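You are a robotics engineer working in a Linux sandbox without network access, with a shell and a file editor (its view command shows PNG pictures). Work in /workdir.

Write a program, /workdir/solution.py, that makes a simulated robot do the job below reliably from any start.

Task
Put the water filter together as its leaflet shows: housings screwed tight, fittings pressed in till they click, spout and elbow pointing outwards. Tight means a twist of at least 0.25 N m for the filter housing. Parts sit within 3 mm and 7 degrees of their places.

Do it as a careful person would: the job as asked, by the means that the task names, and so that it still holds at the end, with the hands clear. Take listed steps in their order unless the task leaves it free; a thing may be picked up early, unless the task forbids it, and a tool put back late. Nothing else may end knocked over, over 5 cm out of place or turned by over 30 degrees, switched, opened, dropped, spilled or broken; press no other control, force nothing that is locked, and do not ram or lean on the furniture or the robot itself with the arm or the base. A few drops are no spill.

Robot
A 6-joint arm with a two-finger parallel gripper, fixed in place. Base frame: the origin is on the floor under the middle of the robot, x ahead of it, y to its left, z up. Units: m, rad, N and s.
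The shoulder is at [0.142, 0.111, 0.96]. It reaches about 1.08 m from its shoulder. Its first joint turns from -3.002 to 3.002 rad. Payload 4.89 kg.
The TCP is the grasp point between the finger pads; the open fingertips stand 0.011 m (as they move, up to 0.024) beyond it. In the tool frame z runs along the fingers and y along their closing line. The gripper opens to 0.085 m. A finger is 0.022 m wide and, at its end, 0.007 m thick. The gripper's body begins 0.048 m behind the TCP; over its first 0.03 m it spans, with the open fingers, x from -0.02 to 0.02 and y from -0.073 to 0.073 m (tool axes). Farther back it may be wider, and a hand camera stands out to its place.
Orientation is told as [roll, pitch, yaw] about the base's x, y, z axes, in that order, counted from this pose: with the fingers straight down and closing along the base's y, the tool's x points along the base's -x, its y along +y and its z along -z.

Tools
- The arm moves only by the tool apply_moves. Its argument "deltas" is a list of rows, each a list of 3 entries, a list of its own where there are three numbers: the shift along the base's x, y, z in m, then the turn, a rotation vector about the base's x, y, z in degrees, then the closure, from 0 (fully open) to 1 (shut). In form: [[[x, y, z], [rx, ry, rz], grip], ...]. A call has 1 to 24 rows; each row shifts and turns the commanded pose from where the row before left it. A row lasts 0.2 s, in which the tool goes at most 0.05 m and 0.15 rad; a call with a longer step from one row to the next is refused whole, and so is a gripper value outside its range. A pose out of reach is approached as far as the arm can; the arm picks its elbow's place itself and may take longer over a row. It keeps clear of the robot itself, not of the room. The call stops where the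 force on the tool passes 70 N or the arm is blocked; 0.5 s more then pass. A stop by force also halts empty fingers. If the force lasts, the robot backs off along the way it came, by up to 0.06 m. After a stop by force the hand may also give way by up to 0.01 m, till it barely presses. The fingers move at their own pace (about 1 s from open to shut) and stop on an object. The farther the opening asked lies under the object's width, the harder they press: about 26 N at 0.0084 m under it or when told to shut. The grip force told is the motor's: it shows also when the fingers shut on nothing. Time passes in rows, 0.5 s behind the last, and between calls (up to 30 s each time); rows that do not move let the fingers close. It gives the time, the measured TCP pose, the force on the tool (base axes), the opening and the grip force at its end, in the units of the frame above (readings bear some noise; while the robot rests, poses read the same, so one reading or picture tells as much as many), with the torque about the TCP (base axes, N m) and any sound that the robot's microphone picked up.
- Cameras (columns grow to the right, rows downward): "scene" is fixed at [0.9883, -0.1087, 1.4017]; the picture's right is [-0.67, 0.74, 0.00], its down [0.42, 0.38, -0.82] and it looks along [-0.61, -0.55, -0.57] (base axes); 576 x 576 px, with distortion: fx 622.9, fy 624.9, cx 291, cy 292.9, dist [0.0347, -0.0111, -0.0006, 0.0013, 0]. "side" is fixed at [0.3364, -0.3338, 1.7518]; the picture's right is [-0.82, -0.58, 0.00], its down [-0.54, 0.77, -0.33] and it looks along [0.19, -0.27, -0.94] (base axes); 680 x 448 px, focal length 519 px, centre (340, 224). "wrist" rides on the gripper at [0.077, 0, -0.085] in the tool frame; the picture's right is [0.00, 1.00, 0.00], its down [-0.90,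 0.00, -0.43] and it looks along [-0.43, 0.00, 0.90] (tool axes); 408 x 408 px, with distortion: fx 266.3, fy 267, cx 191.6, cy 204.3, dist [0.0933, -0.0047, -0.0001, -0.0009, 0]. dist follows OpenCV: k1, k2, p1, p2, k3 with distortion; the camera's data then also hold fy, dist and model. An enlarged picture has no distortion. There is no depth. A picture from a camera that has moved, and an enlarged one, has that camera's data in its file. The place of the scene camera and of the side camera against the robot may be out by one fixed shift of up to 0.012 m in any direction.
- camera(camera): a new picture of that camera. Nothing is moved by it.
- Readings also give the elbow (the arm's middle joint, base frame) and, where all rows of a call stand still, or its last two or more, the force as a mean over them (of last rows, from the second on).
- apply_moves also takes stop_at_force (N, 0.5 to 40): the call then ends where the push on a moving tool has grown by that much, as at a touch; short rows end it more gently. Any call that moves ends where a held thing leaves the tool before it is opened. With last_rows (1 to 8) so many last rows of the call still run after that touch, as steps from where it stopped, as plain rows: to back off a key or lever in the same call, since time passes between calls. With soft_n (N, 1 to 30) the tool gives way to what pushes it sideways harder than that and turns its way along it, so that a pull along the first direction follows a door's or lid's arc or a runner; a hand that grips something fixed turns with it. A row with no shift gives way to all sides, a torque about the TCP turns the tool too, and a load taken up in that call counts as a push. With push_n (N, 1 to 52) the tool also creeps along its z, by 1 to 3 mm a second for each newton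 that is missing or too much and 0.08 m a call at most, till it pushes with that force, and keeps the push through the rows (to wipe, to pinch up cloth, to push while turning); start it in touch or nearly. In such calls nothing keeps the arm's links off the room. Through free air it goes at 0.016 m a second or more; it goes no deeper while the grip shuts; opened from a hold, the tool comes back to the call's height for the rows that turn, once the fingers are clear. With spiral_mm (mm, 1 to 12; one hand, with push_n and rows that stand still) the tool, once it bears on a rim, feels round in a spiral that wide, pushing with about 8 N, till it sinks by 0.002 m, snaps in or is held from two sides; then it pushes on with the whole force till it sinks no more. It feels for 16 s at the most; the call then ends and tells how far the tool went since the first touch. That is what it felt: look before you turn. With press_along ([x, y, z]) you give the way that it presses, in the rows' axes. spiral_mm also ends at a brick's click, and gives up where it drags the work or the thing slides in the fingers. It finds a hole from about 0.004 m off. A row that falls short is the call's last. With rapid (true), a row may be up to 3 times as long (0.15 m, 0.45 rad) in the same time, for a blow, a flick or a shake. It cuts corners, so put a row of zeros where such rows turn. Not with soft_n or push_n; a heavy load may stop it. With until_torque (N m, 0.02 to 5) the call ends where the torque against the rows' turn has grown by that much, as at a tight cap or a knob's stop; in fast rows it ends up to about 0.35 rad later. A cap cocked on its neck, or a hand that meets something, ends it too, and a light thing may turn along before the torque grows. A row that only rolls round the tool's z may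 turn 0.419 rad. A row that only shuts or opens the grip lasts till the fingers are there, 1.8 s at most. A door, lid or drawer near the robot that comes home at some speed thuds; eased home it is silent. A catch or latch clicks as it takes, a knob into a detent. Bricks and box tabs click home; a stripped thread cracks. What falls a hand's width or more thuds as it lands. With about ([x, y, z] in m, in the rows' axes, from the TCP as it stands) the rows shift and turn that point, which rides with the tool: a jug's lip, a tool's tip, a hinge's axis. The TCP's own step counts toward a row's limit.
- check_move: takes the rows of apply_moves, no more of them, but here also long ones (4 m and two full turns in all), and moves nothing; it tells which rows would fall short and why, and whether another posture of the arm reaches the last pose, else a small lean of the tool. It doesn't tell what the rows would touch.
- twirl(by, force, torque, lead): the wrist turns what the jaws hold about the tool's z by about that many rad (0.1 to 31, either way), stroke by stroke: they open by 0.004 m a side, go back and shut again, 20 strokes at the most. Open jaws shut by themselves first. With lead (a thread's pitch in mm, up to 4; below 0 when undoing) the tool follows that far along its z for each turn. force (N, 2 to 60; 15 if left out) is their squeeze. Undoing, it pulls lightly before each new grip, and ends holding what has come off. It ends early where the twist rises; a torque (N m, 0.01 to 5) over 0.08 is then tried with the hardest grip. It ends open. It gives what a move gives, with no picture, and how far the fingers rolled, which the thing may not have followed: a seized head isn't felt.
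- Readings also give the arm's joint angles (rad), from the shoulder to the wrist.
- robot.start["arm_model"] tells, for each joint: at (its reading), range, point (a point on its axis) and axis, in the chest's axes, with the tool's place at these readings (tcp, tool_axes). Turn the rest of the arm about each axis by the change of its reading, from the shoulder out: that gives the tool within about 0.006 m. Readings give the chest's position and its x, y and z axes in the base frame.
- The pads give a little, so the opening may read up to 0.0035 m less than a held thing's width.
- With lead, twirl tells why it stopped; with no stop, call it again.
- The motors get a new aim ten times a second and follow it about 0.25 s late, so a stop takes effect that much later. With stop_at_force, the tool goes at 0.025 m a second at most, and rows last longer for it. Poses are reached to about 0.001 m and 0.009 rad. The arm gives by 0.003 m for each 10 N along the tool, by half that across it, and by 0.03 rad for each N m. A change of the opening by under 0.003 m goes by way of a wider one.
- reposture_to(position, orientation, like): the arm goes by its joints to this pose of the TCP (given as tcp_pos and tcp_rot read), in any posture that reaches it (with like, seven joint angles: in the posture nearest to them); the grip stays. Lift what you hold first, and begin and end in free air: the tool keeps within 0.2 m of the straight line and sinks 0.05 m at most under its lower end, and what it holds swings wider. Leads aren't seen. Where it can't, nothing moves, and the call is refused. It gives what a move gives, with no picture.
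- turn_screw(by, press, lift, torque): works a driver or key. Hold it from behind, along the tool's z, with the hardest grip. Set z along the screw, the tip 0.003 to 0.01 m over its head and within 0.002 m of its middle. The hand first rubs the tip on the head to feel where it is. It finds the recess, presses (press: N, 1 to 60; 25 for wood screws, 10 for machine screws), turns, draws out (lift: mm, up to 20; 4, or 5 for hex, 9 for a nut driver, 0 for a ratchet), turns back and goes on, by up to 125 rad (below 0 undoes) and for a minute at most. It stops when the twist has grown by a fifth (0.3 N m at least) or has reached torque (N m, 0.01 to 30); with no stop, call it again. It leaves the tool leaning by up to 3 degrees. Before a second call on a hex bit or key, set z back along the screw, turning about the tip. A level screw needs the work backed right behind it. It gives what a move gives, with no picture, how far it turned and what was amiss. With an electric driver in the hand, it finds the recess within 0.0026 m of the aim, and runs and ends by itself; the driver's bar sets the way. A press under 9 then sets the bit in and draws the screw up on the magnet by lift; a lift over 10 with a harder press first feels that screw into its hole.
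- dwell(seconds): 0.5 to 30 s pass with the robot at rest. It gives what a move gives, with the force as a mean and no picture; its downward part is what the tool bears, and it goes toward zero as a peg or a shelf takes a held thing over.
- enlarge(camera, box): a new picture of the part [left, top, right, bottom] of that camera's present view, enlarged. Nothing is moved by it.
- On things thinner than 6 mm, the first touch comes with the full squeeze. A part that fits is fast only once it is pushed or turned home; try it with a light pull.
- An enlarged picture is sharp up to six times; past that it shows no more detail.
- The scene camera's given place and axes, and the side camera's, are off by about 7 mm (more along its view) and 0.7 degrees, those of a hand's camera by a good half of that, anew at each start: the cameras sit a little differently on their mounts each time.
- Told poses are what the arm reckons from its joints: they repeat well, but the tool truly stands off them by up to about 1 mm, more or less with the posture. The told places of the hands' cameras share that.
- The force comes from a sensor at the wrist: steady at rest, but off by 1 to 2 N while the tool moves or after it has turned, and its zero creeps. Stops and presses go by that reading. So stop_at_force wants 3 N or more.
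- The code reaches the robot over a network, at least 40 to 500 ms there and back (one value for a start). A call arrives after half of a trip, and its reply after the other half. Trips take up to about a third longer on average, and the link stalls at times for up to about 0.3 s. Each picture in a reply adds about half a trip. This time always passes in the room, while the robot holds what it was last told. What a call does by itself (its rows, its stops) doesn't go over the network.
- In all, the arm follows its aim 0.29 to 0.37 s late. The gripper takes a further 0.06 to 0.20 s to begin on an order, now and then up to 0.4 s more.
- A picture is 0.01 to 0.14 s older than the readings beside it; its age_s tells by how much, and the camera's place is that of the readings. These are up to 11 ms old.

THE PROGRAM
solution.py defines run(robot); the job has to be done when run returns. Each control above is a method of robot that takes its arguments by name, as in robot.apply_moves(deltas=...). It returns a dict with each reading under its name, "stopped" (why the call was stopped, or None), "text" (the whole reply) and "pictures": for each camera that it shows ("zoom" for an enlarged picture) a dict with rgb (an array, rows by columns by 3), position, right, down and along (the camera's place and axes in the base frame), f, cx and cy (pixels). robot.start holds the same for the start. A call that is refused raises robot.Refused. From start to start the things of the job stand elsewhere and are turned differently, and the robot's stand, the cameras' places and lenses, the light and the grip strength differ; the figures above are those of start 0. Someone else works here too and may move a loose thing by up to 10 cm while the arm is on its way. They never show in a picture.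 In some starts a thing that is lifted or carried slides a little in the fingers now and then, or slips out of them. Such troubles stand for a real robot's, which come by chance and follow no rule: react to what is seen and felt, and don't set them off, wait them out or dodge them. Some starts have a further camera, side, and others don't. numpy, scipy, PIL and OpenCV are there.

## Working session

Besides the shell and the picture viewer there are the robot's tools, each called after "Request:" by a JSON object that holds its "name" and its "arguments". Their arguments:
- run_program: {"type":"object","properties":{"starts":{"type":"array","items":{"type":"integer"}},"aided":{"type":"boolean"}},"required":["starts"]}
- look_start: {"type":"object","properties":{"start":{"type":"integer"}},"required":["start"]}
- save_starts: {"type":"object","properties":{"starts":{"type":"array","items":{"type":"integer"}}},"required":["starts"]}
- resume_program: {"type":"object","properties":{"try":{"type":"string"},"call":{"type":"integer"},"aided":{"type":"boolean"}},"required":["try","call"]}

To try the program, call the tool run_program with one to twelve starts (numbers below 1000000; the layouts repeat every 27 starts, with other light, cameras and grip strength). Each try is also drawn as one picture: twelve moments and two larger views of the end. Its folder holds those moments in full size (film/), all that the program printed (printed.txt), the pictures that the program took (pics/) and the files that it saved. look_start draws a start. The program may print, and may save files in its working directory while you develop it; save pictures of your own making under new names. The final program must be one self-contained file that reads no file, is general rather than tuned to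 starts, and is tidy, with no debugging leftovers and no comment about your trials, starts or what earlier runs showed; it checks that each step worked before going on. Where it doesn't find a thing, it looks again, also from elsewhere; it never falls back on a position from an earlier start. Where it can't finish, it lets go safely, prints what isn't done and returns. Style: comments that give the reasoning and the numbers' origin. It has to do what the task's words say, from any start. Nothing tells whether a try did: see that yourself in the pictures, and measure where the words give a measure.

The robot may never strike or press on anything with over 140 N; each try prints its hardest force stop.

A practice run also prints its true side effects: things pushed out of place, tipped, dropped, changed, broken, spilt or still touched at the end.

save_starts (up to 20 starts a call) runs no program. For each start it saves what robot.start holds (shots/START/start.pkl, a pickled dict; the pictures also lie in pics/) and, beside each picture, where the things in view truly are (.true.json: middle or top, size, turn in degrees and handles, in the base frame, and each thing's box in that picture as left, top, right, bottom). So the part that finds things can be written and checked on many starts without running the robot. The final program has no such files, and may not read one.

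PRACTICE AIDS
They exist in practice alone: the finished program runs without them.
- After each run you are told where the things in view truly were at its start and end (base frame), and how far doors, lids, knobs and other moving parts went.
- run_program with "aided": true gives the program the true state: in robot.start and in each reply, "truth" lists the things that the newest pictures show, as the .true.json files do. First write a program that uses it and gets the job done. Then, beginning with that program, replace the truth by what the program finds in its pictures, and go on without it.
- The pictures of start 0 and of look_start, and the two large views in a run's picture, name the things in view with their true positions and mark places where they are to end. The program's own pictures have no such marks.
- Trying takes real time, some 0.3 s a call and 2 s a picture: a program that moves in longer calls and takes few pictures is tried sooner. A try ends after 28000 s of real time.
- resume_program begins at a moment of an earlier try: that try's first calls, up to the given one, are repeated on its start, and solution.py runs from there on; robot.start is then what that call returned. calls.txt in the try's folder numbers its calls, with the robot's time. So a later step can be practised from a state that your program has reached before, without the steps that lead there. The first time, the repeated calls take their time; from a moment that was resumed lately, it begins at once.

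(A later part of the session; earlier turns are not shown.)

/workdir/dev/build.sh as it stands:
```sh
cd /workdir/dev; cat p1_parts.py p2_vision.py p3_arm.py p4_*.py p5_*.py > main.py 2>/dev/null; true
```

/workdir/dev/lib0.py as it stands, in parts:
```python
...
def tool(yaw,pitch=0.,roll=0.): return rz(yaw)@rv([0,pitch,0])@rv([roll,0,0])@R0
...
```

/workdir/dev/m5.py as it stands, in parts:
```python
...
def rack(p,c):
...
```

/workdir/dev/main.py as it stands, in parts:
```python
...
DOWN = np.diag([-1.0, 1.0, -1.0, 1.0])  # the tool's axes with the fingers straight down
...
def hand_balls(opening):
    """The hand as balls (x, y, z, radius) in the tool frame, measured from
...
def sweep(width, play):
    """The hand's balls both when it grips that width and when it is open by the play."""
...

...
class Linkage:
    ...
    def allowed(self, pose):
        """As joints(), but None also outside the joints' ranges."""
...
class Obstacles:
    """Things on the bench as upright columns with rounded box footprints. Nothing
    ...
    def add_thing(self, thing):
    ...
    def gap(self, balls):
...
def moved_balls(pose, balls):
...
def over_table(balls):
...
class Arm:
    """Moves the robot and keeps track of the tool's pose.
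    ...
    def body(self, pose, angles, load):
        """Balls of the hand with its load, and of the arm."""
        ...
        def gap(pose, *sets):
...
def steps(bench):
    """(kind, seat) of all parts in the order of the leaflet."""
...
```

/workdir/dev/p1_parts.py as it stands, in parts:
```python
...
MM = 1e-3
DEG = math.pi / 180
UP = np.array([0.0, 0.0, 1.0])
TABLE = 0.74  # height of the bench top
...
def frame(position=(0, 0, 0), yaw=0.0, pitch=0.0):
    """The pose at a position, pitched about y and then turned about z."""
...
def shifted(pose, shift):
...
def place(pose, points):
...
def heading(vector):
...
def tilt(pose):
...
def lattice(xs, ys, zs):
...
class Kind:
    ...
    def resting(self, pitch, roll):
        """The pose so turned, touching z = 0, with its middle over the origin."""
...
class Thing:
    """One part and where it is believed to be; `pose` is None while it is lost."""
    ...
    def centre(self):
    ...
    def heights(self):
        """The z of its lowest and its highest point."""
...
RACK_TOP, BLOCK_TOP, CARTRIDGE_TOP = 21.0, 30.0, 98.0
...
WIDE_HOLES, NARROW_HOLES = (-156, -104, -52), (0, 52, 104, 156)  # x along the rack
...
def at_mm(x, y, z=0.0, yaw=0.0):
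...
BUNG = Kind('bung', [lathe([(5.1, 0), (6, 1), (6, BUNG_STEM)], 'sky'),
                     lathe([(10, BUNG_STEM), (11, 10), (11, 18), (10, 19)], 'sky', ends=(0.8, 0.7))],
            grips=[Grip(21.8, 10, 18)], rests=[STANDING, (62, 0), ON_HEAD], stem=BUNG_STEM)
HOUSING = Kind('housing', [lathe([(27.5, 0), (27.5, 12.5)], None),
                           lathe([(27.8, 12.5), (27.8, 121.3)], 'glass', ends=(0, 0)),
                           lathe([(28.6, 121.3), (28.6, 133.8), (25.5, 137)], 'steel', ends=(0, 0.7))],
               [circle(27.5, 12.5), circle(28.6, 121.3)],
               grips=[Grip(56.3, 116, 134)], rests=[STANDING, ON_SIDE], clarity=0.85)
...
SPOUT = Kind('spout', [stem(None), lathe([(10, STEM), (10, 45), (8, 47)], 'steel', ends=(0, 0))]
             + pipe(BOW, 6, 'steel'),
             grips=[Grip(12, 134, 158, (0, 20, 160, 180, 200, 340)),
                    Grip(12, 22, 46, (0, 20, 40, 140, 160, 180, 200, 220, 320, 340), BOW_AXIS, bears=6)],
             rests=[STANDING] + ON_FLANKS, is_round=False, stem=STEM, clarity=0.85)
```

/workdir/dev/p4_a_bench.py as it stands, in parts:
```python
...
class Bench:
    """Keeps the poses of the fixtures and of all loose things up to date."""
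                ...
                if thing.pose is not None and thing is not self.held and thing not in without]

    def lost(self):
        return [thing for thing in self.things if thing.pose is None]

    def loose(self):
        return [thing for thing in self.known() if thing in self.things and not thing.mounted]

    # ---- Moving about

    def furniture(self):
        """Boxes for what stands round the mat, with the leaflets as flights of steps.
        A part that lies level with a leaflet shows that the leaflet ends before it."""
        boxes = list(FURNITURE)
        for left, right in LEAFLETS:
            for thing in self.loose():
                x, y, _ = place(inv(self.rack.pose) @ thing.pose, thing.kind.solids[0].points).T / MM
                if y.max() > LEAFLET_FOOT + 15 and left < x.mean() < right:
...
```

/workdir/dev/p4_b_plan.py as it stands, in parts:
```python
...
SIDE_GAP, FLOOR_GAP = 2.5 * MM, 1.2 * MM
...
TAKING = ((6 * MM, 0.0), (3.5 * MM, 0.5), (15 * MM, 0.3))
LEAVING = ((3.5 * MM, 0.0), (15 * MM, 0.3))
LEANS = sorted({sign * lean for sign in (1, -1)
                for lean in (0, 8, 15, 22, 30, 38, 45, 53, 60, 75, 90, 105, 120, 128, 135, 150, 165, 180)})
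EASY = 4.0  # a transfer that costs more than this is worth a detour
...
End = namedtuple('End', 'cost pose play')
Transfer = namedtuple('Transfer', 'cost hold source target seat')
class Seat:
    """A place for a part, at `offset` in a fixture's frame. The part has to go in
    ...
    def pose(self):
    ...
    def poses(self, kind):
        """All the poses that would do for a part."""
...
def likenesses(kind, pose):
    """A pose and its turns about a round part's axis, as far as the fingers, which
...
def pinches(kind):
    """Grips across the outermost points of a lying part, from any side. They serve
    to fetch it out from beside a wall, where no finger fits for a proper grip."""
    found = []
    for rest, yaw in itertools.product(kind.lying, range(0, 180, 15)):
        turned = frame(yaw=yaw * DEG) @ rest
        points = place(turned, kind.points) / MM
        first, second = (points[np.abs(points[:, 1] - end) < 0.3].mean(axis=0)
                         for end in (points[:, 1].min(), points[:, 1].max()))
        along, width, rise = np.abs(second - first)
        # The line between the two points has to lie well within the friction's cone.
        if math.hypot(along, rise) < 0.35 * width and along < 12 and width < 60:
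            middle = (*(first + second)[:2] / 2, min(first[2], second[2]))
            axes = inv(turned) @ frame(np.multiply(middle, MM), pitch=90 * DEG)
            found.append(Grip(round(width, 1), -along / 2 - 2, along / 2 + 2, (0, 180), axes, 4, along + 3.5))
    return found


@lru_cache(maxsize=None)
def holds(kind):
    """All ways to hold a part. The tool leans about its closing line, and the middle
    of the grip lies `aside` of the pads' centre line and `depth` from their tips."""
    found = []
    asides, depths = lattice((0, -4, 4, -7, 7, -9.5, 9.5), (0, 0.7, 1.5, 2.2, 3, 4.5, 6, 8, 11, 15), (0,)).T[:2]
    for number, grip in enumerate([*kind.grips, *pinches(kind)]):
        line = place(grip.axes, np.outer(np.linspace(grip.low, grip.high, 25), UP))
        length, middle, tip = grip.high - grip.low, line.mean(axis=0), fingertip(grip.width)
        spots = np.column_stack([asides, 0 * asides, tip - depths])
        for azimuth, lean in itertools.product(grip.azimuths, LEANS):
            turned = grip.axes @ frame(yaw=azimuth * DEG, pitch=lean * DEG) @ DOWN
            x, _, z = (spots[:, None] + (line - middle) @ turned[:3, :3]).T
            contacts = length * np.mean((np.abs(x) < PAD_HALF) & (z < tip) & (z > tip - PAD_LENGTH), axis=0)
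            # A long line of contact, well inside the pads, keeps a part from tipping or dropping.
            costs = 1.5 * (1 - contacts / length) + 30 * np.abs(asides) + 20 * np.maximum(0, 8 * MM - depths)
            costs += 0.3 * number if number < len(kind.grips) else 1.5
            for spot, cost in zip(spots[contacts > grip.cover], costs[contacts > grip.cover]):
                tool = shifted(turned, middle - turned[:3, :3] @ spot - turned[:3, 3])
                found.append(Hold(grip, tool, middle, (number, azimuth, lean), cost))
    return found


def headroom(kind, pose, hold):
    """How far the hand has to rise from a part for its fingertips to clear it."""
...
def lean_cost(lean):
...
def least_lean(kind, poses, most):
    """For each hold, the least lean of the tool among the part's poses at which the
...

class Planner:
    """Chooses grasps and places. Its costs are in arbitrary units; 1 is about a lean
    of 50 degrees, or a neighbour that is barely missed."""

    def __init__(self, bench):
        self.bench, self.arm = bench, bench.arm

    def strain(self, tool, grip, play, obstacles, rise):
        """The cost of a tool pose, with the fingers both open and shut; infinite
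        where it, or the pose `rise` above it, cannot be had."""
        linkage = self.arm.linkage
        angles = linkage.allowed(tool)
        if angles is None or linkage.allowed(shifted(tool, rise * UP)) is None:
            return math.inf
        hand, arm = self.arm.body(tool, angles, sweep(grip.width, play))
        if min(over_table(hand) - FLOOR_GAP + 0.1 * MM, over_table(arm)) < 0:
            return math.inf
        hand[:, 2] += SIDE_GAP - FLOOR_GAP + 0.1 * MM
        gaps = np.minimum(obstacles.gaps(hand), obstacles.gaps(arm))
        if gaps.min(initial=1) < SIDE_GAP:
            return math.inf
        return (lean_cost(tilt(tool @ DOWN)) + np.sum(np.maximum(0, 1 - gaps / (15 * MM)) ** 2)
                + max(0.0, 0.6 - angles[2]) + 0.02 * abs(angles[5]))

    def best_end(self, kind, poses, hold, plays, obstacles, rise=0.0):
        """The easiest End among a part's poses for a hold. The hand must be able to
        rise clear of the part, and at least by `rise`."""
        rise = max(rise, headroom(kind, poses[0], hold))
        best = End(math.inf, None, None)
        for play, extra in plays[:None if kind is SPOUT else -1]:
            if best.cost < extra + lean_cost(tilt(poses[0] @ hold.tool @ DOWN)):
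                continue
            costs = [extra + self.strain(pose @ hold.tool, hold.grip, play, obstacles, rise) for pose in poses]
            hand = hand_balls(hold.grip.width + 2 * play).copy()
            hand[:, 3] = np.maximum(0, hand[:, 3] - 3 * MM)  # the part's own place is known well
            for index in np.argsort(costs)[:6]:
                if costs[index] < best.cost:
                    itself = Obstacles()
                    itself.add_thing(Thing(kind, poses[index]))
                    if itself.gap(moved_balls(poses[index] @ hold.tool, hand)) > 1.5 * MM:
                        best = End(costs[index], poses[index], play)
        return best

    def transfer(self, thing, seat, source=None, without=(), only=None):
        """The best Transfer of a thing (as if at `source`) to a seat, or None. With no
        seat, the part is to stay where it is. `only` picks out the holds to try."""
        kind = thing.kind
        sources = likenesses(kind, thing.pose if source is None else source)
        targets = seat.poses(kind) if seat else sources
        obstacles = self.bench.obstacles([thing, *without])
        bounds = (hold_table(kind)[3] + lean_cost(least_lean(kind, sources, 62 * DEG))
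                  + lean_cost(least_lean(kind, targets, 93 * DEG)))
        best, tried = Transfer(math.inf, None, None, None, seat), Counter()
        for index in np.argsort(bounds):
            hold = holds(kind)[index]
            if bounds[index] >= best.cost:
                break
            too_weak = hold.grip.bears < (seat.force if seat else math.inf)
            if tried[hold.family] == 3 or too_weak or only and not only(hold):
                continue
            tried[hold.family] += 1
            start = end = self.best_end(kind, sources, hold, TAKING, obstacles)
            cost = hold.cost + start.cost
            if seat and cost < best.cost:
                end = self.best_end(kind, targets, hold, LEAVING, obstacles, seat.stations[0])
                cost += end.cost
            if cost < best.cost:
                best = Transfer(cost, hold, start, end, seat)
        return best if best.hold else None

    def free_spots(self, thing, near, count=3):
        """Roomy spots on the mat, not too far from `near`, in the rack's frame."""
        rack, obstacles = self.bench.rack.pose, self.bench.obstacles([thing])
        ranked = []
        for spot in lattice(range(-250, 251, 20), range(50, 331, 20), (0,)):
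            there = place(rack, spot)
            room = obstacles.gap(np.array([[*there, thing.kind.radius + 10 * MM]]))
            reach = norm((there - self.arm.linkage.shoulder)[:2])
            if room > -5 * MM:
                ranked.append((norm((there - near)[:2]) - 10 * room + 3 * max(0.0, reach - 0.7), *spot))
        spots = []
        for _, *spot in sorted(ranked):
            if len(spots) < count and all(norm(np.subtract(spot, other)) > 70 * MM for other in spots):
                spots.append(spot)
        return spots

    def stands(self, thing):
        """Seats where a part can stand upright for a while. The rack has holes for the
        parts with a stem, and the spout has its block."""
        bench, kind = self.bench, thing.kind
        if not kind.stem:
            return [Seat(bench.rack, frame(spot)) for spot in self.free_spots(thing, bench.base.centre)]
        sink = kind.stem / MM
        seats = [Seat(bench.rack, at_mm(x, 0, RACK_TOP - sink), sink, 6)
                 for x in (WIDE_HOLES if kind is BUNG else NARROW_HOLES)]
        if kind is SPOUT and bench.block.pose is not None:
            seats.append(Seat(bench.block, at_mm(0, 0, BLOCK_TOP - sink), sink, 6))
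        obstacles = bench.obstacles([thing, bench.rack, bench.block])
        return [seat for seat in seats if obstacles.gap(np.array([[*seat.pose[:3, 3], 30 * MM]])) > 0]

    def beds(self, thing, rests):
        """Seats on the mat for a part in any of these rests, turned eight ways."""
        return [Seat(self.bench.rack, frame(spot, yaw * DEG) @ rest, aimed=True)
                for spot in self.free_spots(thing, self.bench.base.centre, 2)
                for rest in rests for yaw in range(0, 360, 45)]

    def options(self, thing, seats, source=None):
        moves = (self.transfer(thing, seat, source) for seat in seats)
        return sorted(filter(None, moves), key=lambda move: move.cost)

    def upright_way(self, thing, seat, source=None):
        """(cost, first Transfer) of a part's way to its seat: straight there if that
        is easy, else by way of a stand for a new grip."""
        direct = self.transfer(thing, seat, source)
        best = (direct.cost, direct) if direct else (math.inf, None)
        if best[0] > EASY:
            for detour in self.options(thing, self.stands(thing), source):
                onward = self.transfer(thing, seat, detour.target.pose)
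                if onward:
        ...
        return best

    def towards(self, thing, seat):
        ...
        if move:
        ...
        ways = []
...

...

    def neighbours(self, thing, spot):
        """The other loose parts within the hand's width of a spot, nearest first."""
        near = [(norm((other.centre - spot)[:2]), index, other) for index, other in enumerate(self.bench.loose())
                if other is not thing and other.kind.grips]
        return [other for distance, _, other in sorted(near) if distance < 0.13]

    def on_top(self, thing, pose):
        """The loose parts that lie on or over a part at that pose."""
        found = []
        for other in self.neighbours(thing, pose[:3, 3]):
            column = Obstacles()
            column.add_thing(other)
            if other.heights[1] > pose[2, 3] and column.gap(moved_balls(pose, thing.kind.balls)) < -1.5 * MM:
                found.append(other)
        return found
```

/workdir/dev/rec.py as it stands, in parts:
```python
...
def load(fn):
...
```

View /workdir/m.png

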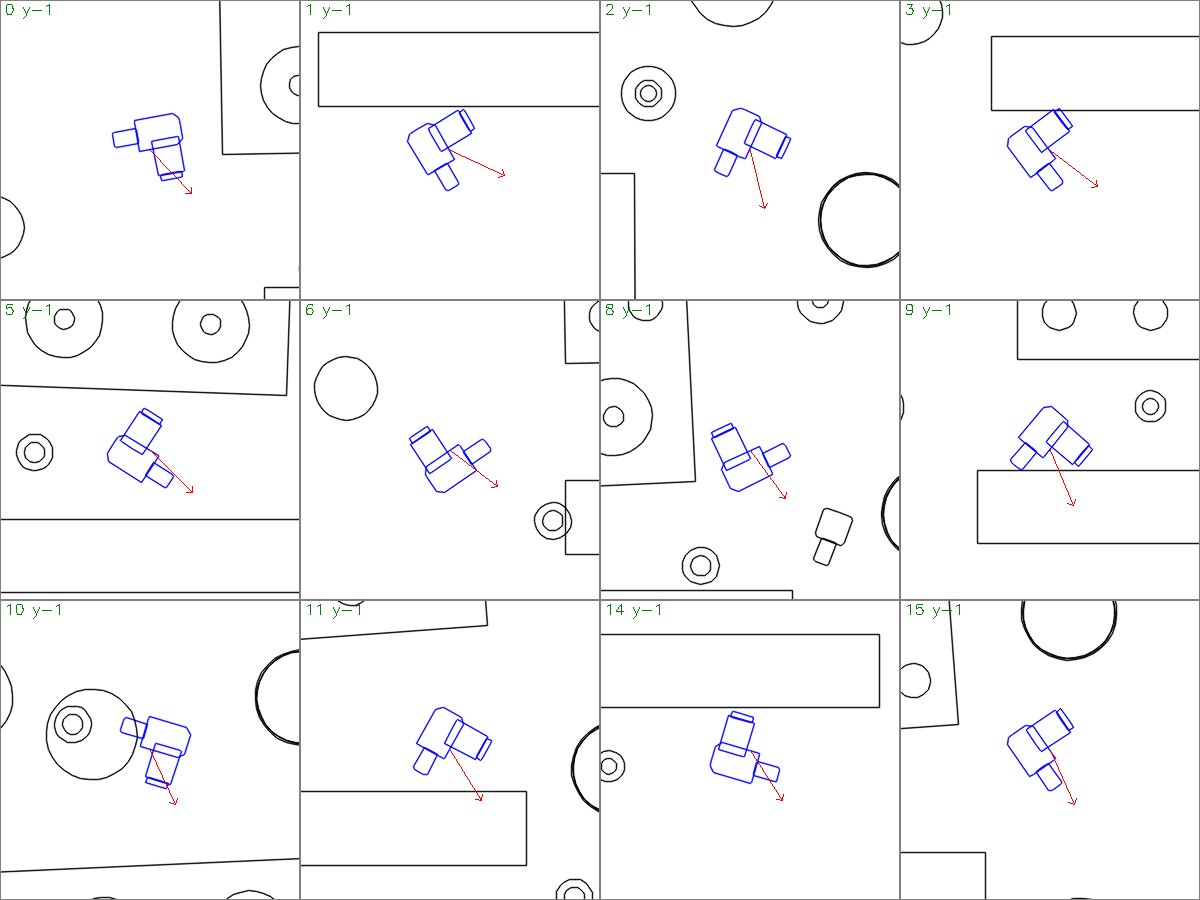

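```bash
cd /workdir/dev; python3 - <<'E'
p='p4_b_plan.py'; s=open(p).read()
a=s.index("class Planner:")
s=s[:a]+'''class Planner:
    """Chooses grasps and places for one thing, as if the things `without` were gone.
    Its costs are in arbitrary units; 1 is about a lean of 50 degrees, or a neighbour
    that is barely missed."""

    def __init__(self, bench, thing, without=()):
        self.bench, self.arm, self.thing, self.kind = bench, bench.arm, thing, thing.kind
        self.obstacles = bench.obstacles([thing, *without])
        self.ends = {}

    def strain(self, tool, balls, rise):
        """The cost of a tool pose for a hand of these balls; infinite where that pose,
        or the one `rise` above it, cannot be had."""
        linkage = self.arm.linkage
        angles = linkage.allowed(tool)
        if angles is None or linkage.allowed(shifted(tool, rise * UP)) is None:
            return math.inf
        hand, arm = self.arm.body(tool, angles, balls)
        if min(over_table(hand) - FLOOR_GAP + 0.1 * MM, over_table(arm)) < 0:
            return math.inf
        hand[:, 2] += SIDE_GAP - FLOOR_GAP + 0.1 * MM
        gaps = np.minimum(self.obstacles.gaps(hand), self.obstacles.gaps(arm))
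        if gaps.min(initial=1) < SIDE_GAP:
            return math.inf
        return (lean_cost(tilt(tool @ DOWN)) + np.sum(np.maximum(0, 1 - gaps / (15 * MM)) ** 2)
                + max(0.0, 0.6 - angles[2]) + 0.02 * abs(angles[5]))

    def best_end(self, poses, hold, plays, rise=0.0):
        """The easiest End among the part's poses for a hold. The hand must be able to
        rise clear of the part, and at least by `rise`."""
        key = (poses[0].tobytes(), len(poses), id(hold), plays, rise)
        if key not in self.ends:
            rise, best = max(rise, headroom(self.kind, poses[0], hold)), End(math.inf, None, None)
            for play, extra in plays if self.kind is SPOUT else plays[:-1]:
                if best.cost < extra + lean_cost(tilt(poses[0] @ hold.tool @ DOWN)):
                    continue
                costs = [self.strain(pose @ hold.tool, sweep(hold.grip.width, play), rise) for pose in poses]
                index = np.argmin(costs)
                if costs[index] + extra < best.cost and passes(self.kind, poses[index], hold, play):
                    best = End(costs[index] + extra, poses[index], play)
            self.ends[key] = best
        return self.ends[key]

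    def transfer(self, seat, source=None, only=None):
        """The best Transfer of the part (as if at `source`) to a seat, or None. With no
        seat, the part is to stay where it is. `only` picks out the holds to try."""
        kind = self.kind
        sources = likenesses(kind, self.thing.pose if source is None else source)
        targets = seat.poses(kind) if seat else sources
        bounds = (hold_table(kind)[3] + lean_cost(least_lean(kind, sources, 62 * DEG))
                  + lean_cost(least_lean(kind, targets, 78 * DEG)))
        best, tried = Transfer(math.inf, None, None, None, seat), Counter()
        for index in np.argsort(bounds):
            hold = holds(kind)[index]
            if bounds[index] >= best.cost:
                break
            too_weak = hold.grip.bears < (seat.force if seat else math.inf)
            if tried[hold.family] == 2 or too_weak or only and not only(hold):
                continue
            tried[hold.family] += 1
            start = end = self.best_end(sources, hold, TAKING)
            cost = hold.cost + start.cost
            if seat and cost < best.cost:
                end = self.best_end(targets, hold, LEAVING, seat.stations[0])
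                cost += end.cost
            if cost < best.cost:
                best = Transfer(cost, hold, start, end, seat)
        return best if best.hold else None

    def free_spots(self):
        """Two roomy spots on the mat within easy reach, in the rack's frame."""
        ranked = []
        for spot in lattice(range(-250, 251, 20), range(50, 331, 20), (0,)):
            there = place(self.bench.rack.pose, spot)
            room = self.obstacles.gap(np.array([[*there, self.kind.radius + 10 * MM]]))
            reach = norm((there - self.arm.linkage.shoulder)[:2])
            if room > -5 * MM:
                way = norm((there - self.thing.centre)[:2])
                ranked.append((0.5 * way - 10 * room + 3 * max(0.0, reach - 0.7, 0.5 - reach), *spot))
        spots = []
        for _, *spot in sorted(ranked):
            if len(spots) < 2 and all(norm(np.subtract(spot, other)) > 120 * MM for other in spots):
                spots.append(spot)
        return spots

    @cached_property
    def stands(self):
        """Seats where the part can stand upright for a while. The rack has holes for the
        parts with a stem, and the spout has its block."""
        bench, kind = self.bench, self.kind
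        if not kind.stem:
            return [Seat(bench.rack, frame(spot)) for spot in self.free_spots()]
        sink = kind.stem / MM
        seats = [Seat(bench.rack, at_mm(x, 0, RACK_TOP - sink), sink, 6)
                 for x in (WIDE_HOLES if kind is BUNG else NARROW_HOLES)]
        if kind is SPOUT and bench.block.pose is not None:
            seats.append(Seat(bench.block, at_mm(0, 0, BLOCK_TOP - sink), sink, 6))
        obstacles = bench.obstacles([self.thing, bench.rack, bench.block])
        return [seat for seat in seats if obstacles.gap(np.array([[*seat.pose[:3, 3], 30 * MM]])) > 0]

    def beds(self, rests):
        """Seats on the mat for the part in any of these rests, turned eight ways."""
        return [Seat(self.bench.rack, frame(spot, yaw * DEG) @ rest, aimed=True)
                for spot in self.free_spots() for rest in rests for yaw in range(0, 360, 45)]

    def options(self, seats, source=None):
        return sorted(filter(None, (self.transfer(seat, source) for seat in seats)), key=lambda move: move.cost)

    def upright_way(self, seat, source=None):
        """(cost, first Transfer) of the part's way to its seat: straight there if that
        is easy, else by way of a stand for a new grip."""
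        direct = self.transfer(seat, source)
        best = (direct.cost, direct) if direct else (math.inf, None)
        if best[0] > EASY:
            for detour in self.options(self.stands, source):
                onward = self.transfer(seat, detour.target.pose)
                if onward:
                    return min(best, (detour.cost + onward.cost, detour), key=lambda way: way[0])
        return best

    def towards(self, seat):
        """The next Transfer on the part's way to its seat, or None. A part that cannot
        be stood up from where it lies is first laid out in the open. One that stands on
        its head is let go at 112 degrees: it falls back only from beyond 124."""
        move = self.upright_way(seat)[1]
        if move:
            return move
        ways = []
        for detour in self.options(self.beds(self.kind.lying)):
            ways.append((detour.cost + self.upright_way(seat, detour.target.pose)[0], detour))
            if ways[-1][0] < detour.cost + EASY:
                break
        cost, move = min(ways, key=lambda way: way[0], default=(math.inf, None))
        if cost < math.inf:
            return move
        if tilt(self.thing.pose) > 150 * DEG:
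            return next(iter(self.options(self.beds([self.kind.resting(112, 0)]))), None)
        return None

    def aside(self):
        """A Transfer that gets the part out of the way, or None."""
        return next(iter(self.options(self.stands) or self.options(self.beds(self.kind.rests))), None)
'''
s=s.replace('''@lru_cache(maxsize=None)
def hold_table(''','''def passes(kind, pose, hold, play):
    """Whether the open hand comes straight down past the part itself. Since the
    part's place is known well, the balls can do without their margin."""
    hand = moved_balls(pose @ hold.tool, hand_balls(hold.grip.width + 2 * play))
    hand[:, 3] = np.maximum(0, hand[:, 3] - 3 * MM)
    itself = Obstacles()
    itself.add_thing(Thing(kind, pose))
    return itself.gap(hand) > 1.5 * MM


@lru_cache(maxsize=None)
def hold_table(''')
s=s.replace("itertools.product(kind.lying, range(0, 180, 15))","itertools.product(kind.lying, range(0, 180, 5))")
s=s.replace('''        for azimuth, lean in itertools.product(grip.azimuths, LEANS):
''','''        proper = number < len(kind.grips)
        for azimuth, lean in itertools.product(grip.azimuths, LEANS if proper else (-105, -90, -75, 75, 90, 105)):
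''').replace("costs += 0.3 * number if number < len(kind.grips) else 1.5","costs += 0.3 * number if proper else 1.5")
s=s.replace("(number, azimuth, lean), cost))","(number, azimuth, lean, spot[0]), cost))")
s=s.replace("(round(width, 1), -along / 2 - 2, along / 2 + 2, (0, 180), axes","(round(width), -along / 2 - 2, along / 2 + 2, (0,), axes")
open(p,'w').write(s)

p='p4_a_bench.py'; s=open(p).read()
s=s.replace('''    # ---- Moving about
''','''    def neighbours(self, thing, spot):
        """The other loose parts within the hand's width of a spot, nearest first."""
        near = [other for other in self.loose() if other is not thing and other.kind.grips
                and norm((other.centre - spot)[:2]) < 0.13]
        return sorted(near, key=lambda other: norm((other.centre - spot)[:2]))

    def on_top(self, thing, pose):
        """The loose parts that lie on or over a part at that pose."""
        found = []
        for other in self.neighbours(thing, pose[:3, 3]):
            column = Obstacles()
            column.add_thing(other)
            if other.heights[1] > pose[2, 3] and column.gap(moved_balls(pose, thing.kind.balls)) < -1.5 * MM:
                found.append(other)
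        return found

    # ---- Moving about
''')
open(p,'w').write(s)
E
cat > t_plan.py <<'E'
"""kinematic dry run of the planner on stored scenes"""
from t_search import *
import os; DEBUG=os.environ.get('D')
def bench_of(n):
    class R: start=pickle.load(open(f'/workdir/shots/{n}/start.pkl','rb'))
    b=Bench(Arm(R())); b.surveyed=True
    for t,p in zip([b.base,b.rack,b.rods]+b.things,pickle.load(open(f'/workdir/dev/scene{n}.pkl','rb'))): t.pose=p
    return b
if __name__=='__main__':
  for n in map(int,sys.argv[1:]):
    b=bench_of(n); out=[]; t00=time.time()
    for kind,seat in steps(b):
        c=[t for t in b.loose() if t.kind is kind]
        if not c: out.append('none:'+kind.name); continue
        t=c[0]; s=kind.name.split()[-1][:4]+':'
        if b.on_top(t,t.pose): s+='UNDER '
        for k in range(4):
            t0=time.time(); P=Planner(b,t); m=P.towards(seat)
            if DEBUG and (m is None or DEBUG in kind.name): import t_why; print(s,' pick',t_why.why(P,t,likenesses(kind,t.pose),62*DEG,.03),'\n put',t_why.why(P,t,seat.poses(kind),93*DEG,seat.stations[0]))
            if m is None: s+='FAIL'; t.pose=seat.pose; break
            p=m.target.pose
            s+='%.1f(%d,%d%s)'%(m.cost,tilt(m.source.pose@m.hold.tool@DOWN)/DEG+.5,tilt(p@m.hold.tool@DOWN)/DEG+.5,('t' if m.source.play<.005 else '')+('p' if m.hold.family[0]>=len(kind.grips) else ''))
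            if time.time()-t0>4: s+='[%ds]'%(time.time()-t0)
            t.pose=p
            if kind.is_round and tilt(p)>1.8: t.pose=frame((*t.centre[:2],TABLE),heading(p[:3,2]))@kind.rests[1]
            if m.seat is seat: break
            s+='>' if m.seat.depth else '_>'
        if kind is HOUSING and not Planner(b,t).transfer(None,only=lambda h:h.family[2:]==(0,0)): s+='NOVERT'
        t.mounted=True; out+=[s] if len(s)>15 or 'FAIL' in s else []
    print(n,'%ds'%(time.time()-t00),' '.join(out),flush=True)
E
sh build.sh; export OMP_NUM_THREADS=1; (timeout 500 python3 t_plan.py 0 11 2 3 1 8 > /tmp/a.txt 2>&1 & timeout 500 python3 t_plan.py 9 5 14 6 10 15 > /tmp/b.txt 2>&1; wait); cat /tmp/a.txt /tmp/b.txt
```

```text
0 16s bung:2.1(30,38)_>5.2(13,75) spou:1.4(26,25)>0.1(0,0) elbo:0.7(15,15)_>2.5(30,60)>2.1(22,22)
11 14s seal:FAIL valv:FAIL spou:1.5(26,25)>0.0(0,0) elbo:0.6(0,0)_>2.5(30,60)>1.4(15,15)
2 10s spou:2.1(37,36)>0.0(0,0) elbo:2.5(30,60)>2.1(22,22)
3 12s none:spout elbo:1.8(0,0p)[4s]_>2.5(30,60)>1.9(30,30)
1 12s elbo:1.8(0,0p)[4s]_>2.7(15,75)>1.4(15,15)
8 12s elbo:1.4(15,15)_>2.5(30,60)>1.5(15,15)
9 10s elbo:FAIL
5 14s seal:UNDER 3.9(38,38) bung:2.1(30,38)_>3.5(13,75) elbo:2.6(15,15p)[4s]_>2.6(30,60)>1.5(15,15)
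14 10s elbo:1.5(0,0p)_>2.5(30,60)>1.4(15,15)
6 10s bung:2.2(52,16)_>2.5(17,45) elbo:2.5(30,60)>2.1(22,22)
10 11s seal:UNDER 1.7(0,0) bung:2.2(15,53)_>2.2(24,38) none:housing spou:2.1(37,36)>0.0(0,0) elbo:0.3(0,0)_>2.5(30,60)>1.4(15,15)
15 14s bung:2.0(45,23)_>2.5(9,53) spou:1.7(26,25)>0.0(0,0) elbo:2.5(15,15)[4s]_>2.5(30,60)>1.4(15,15)
```

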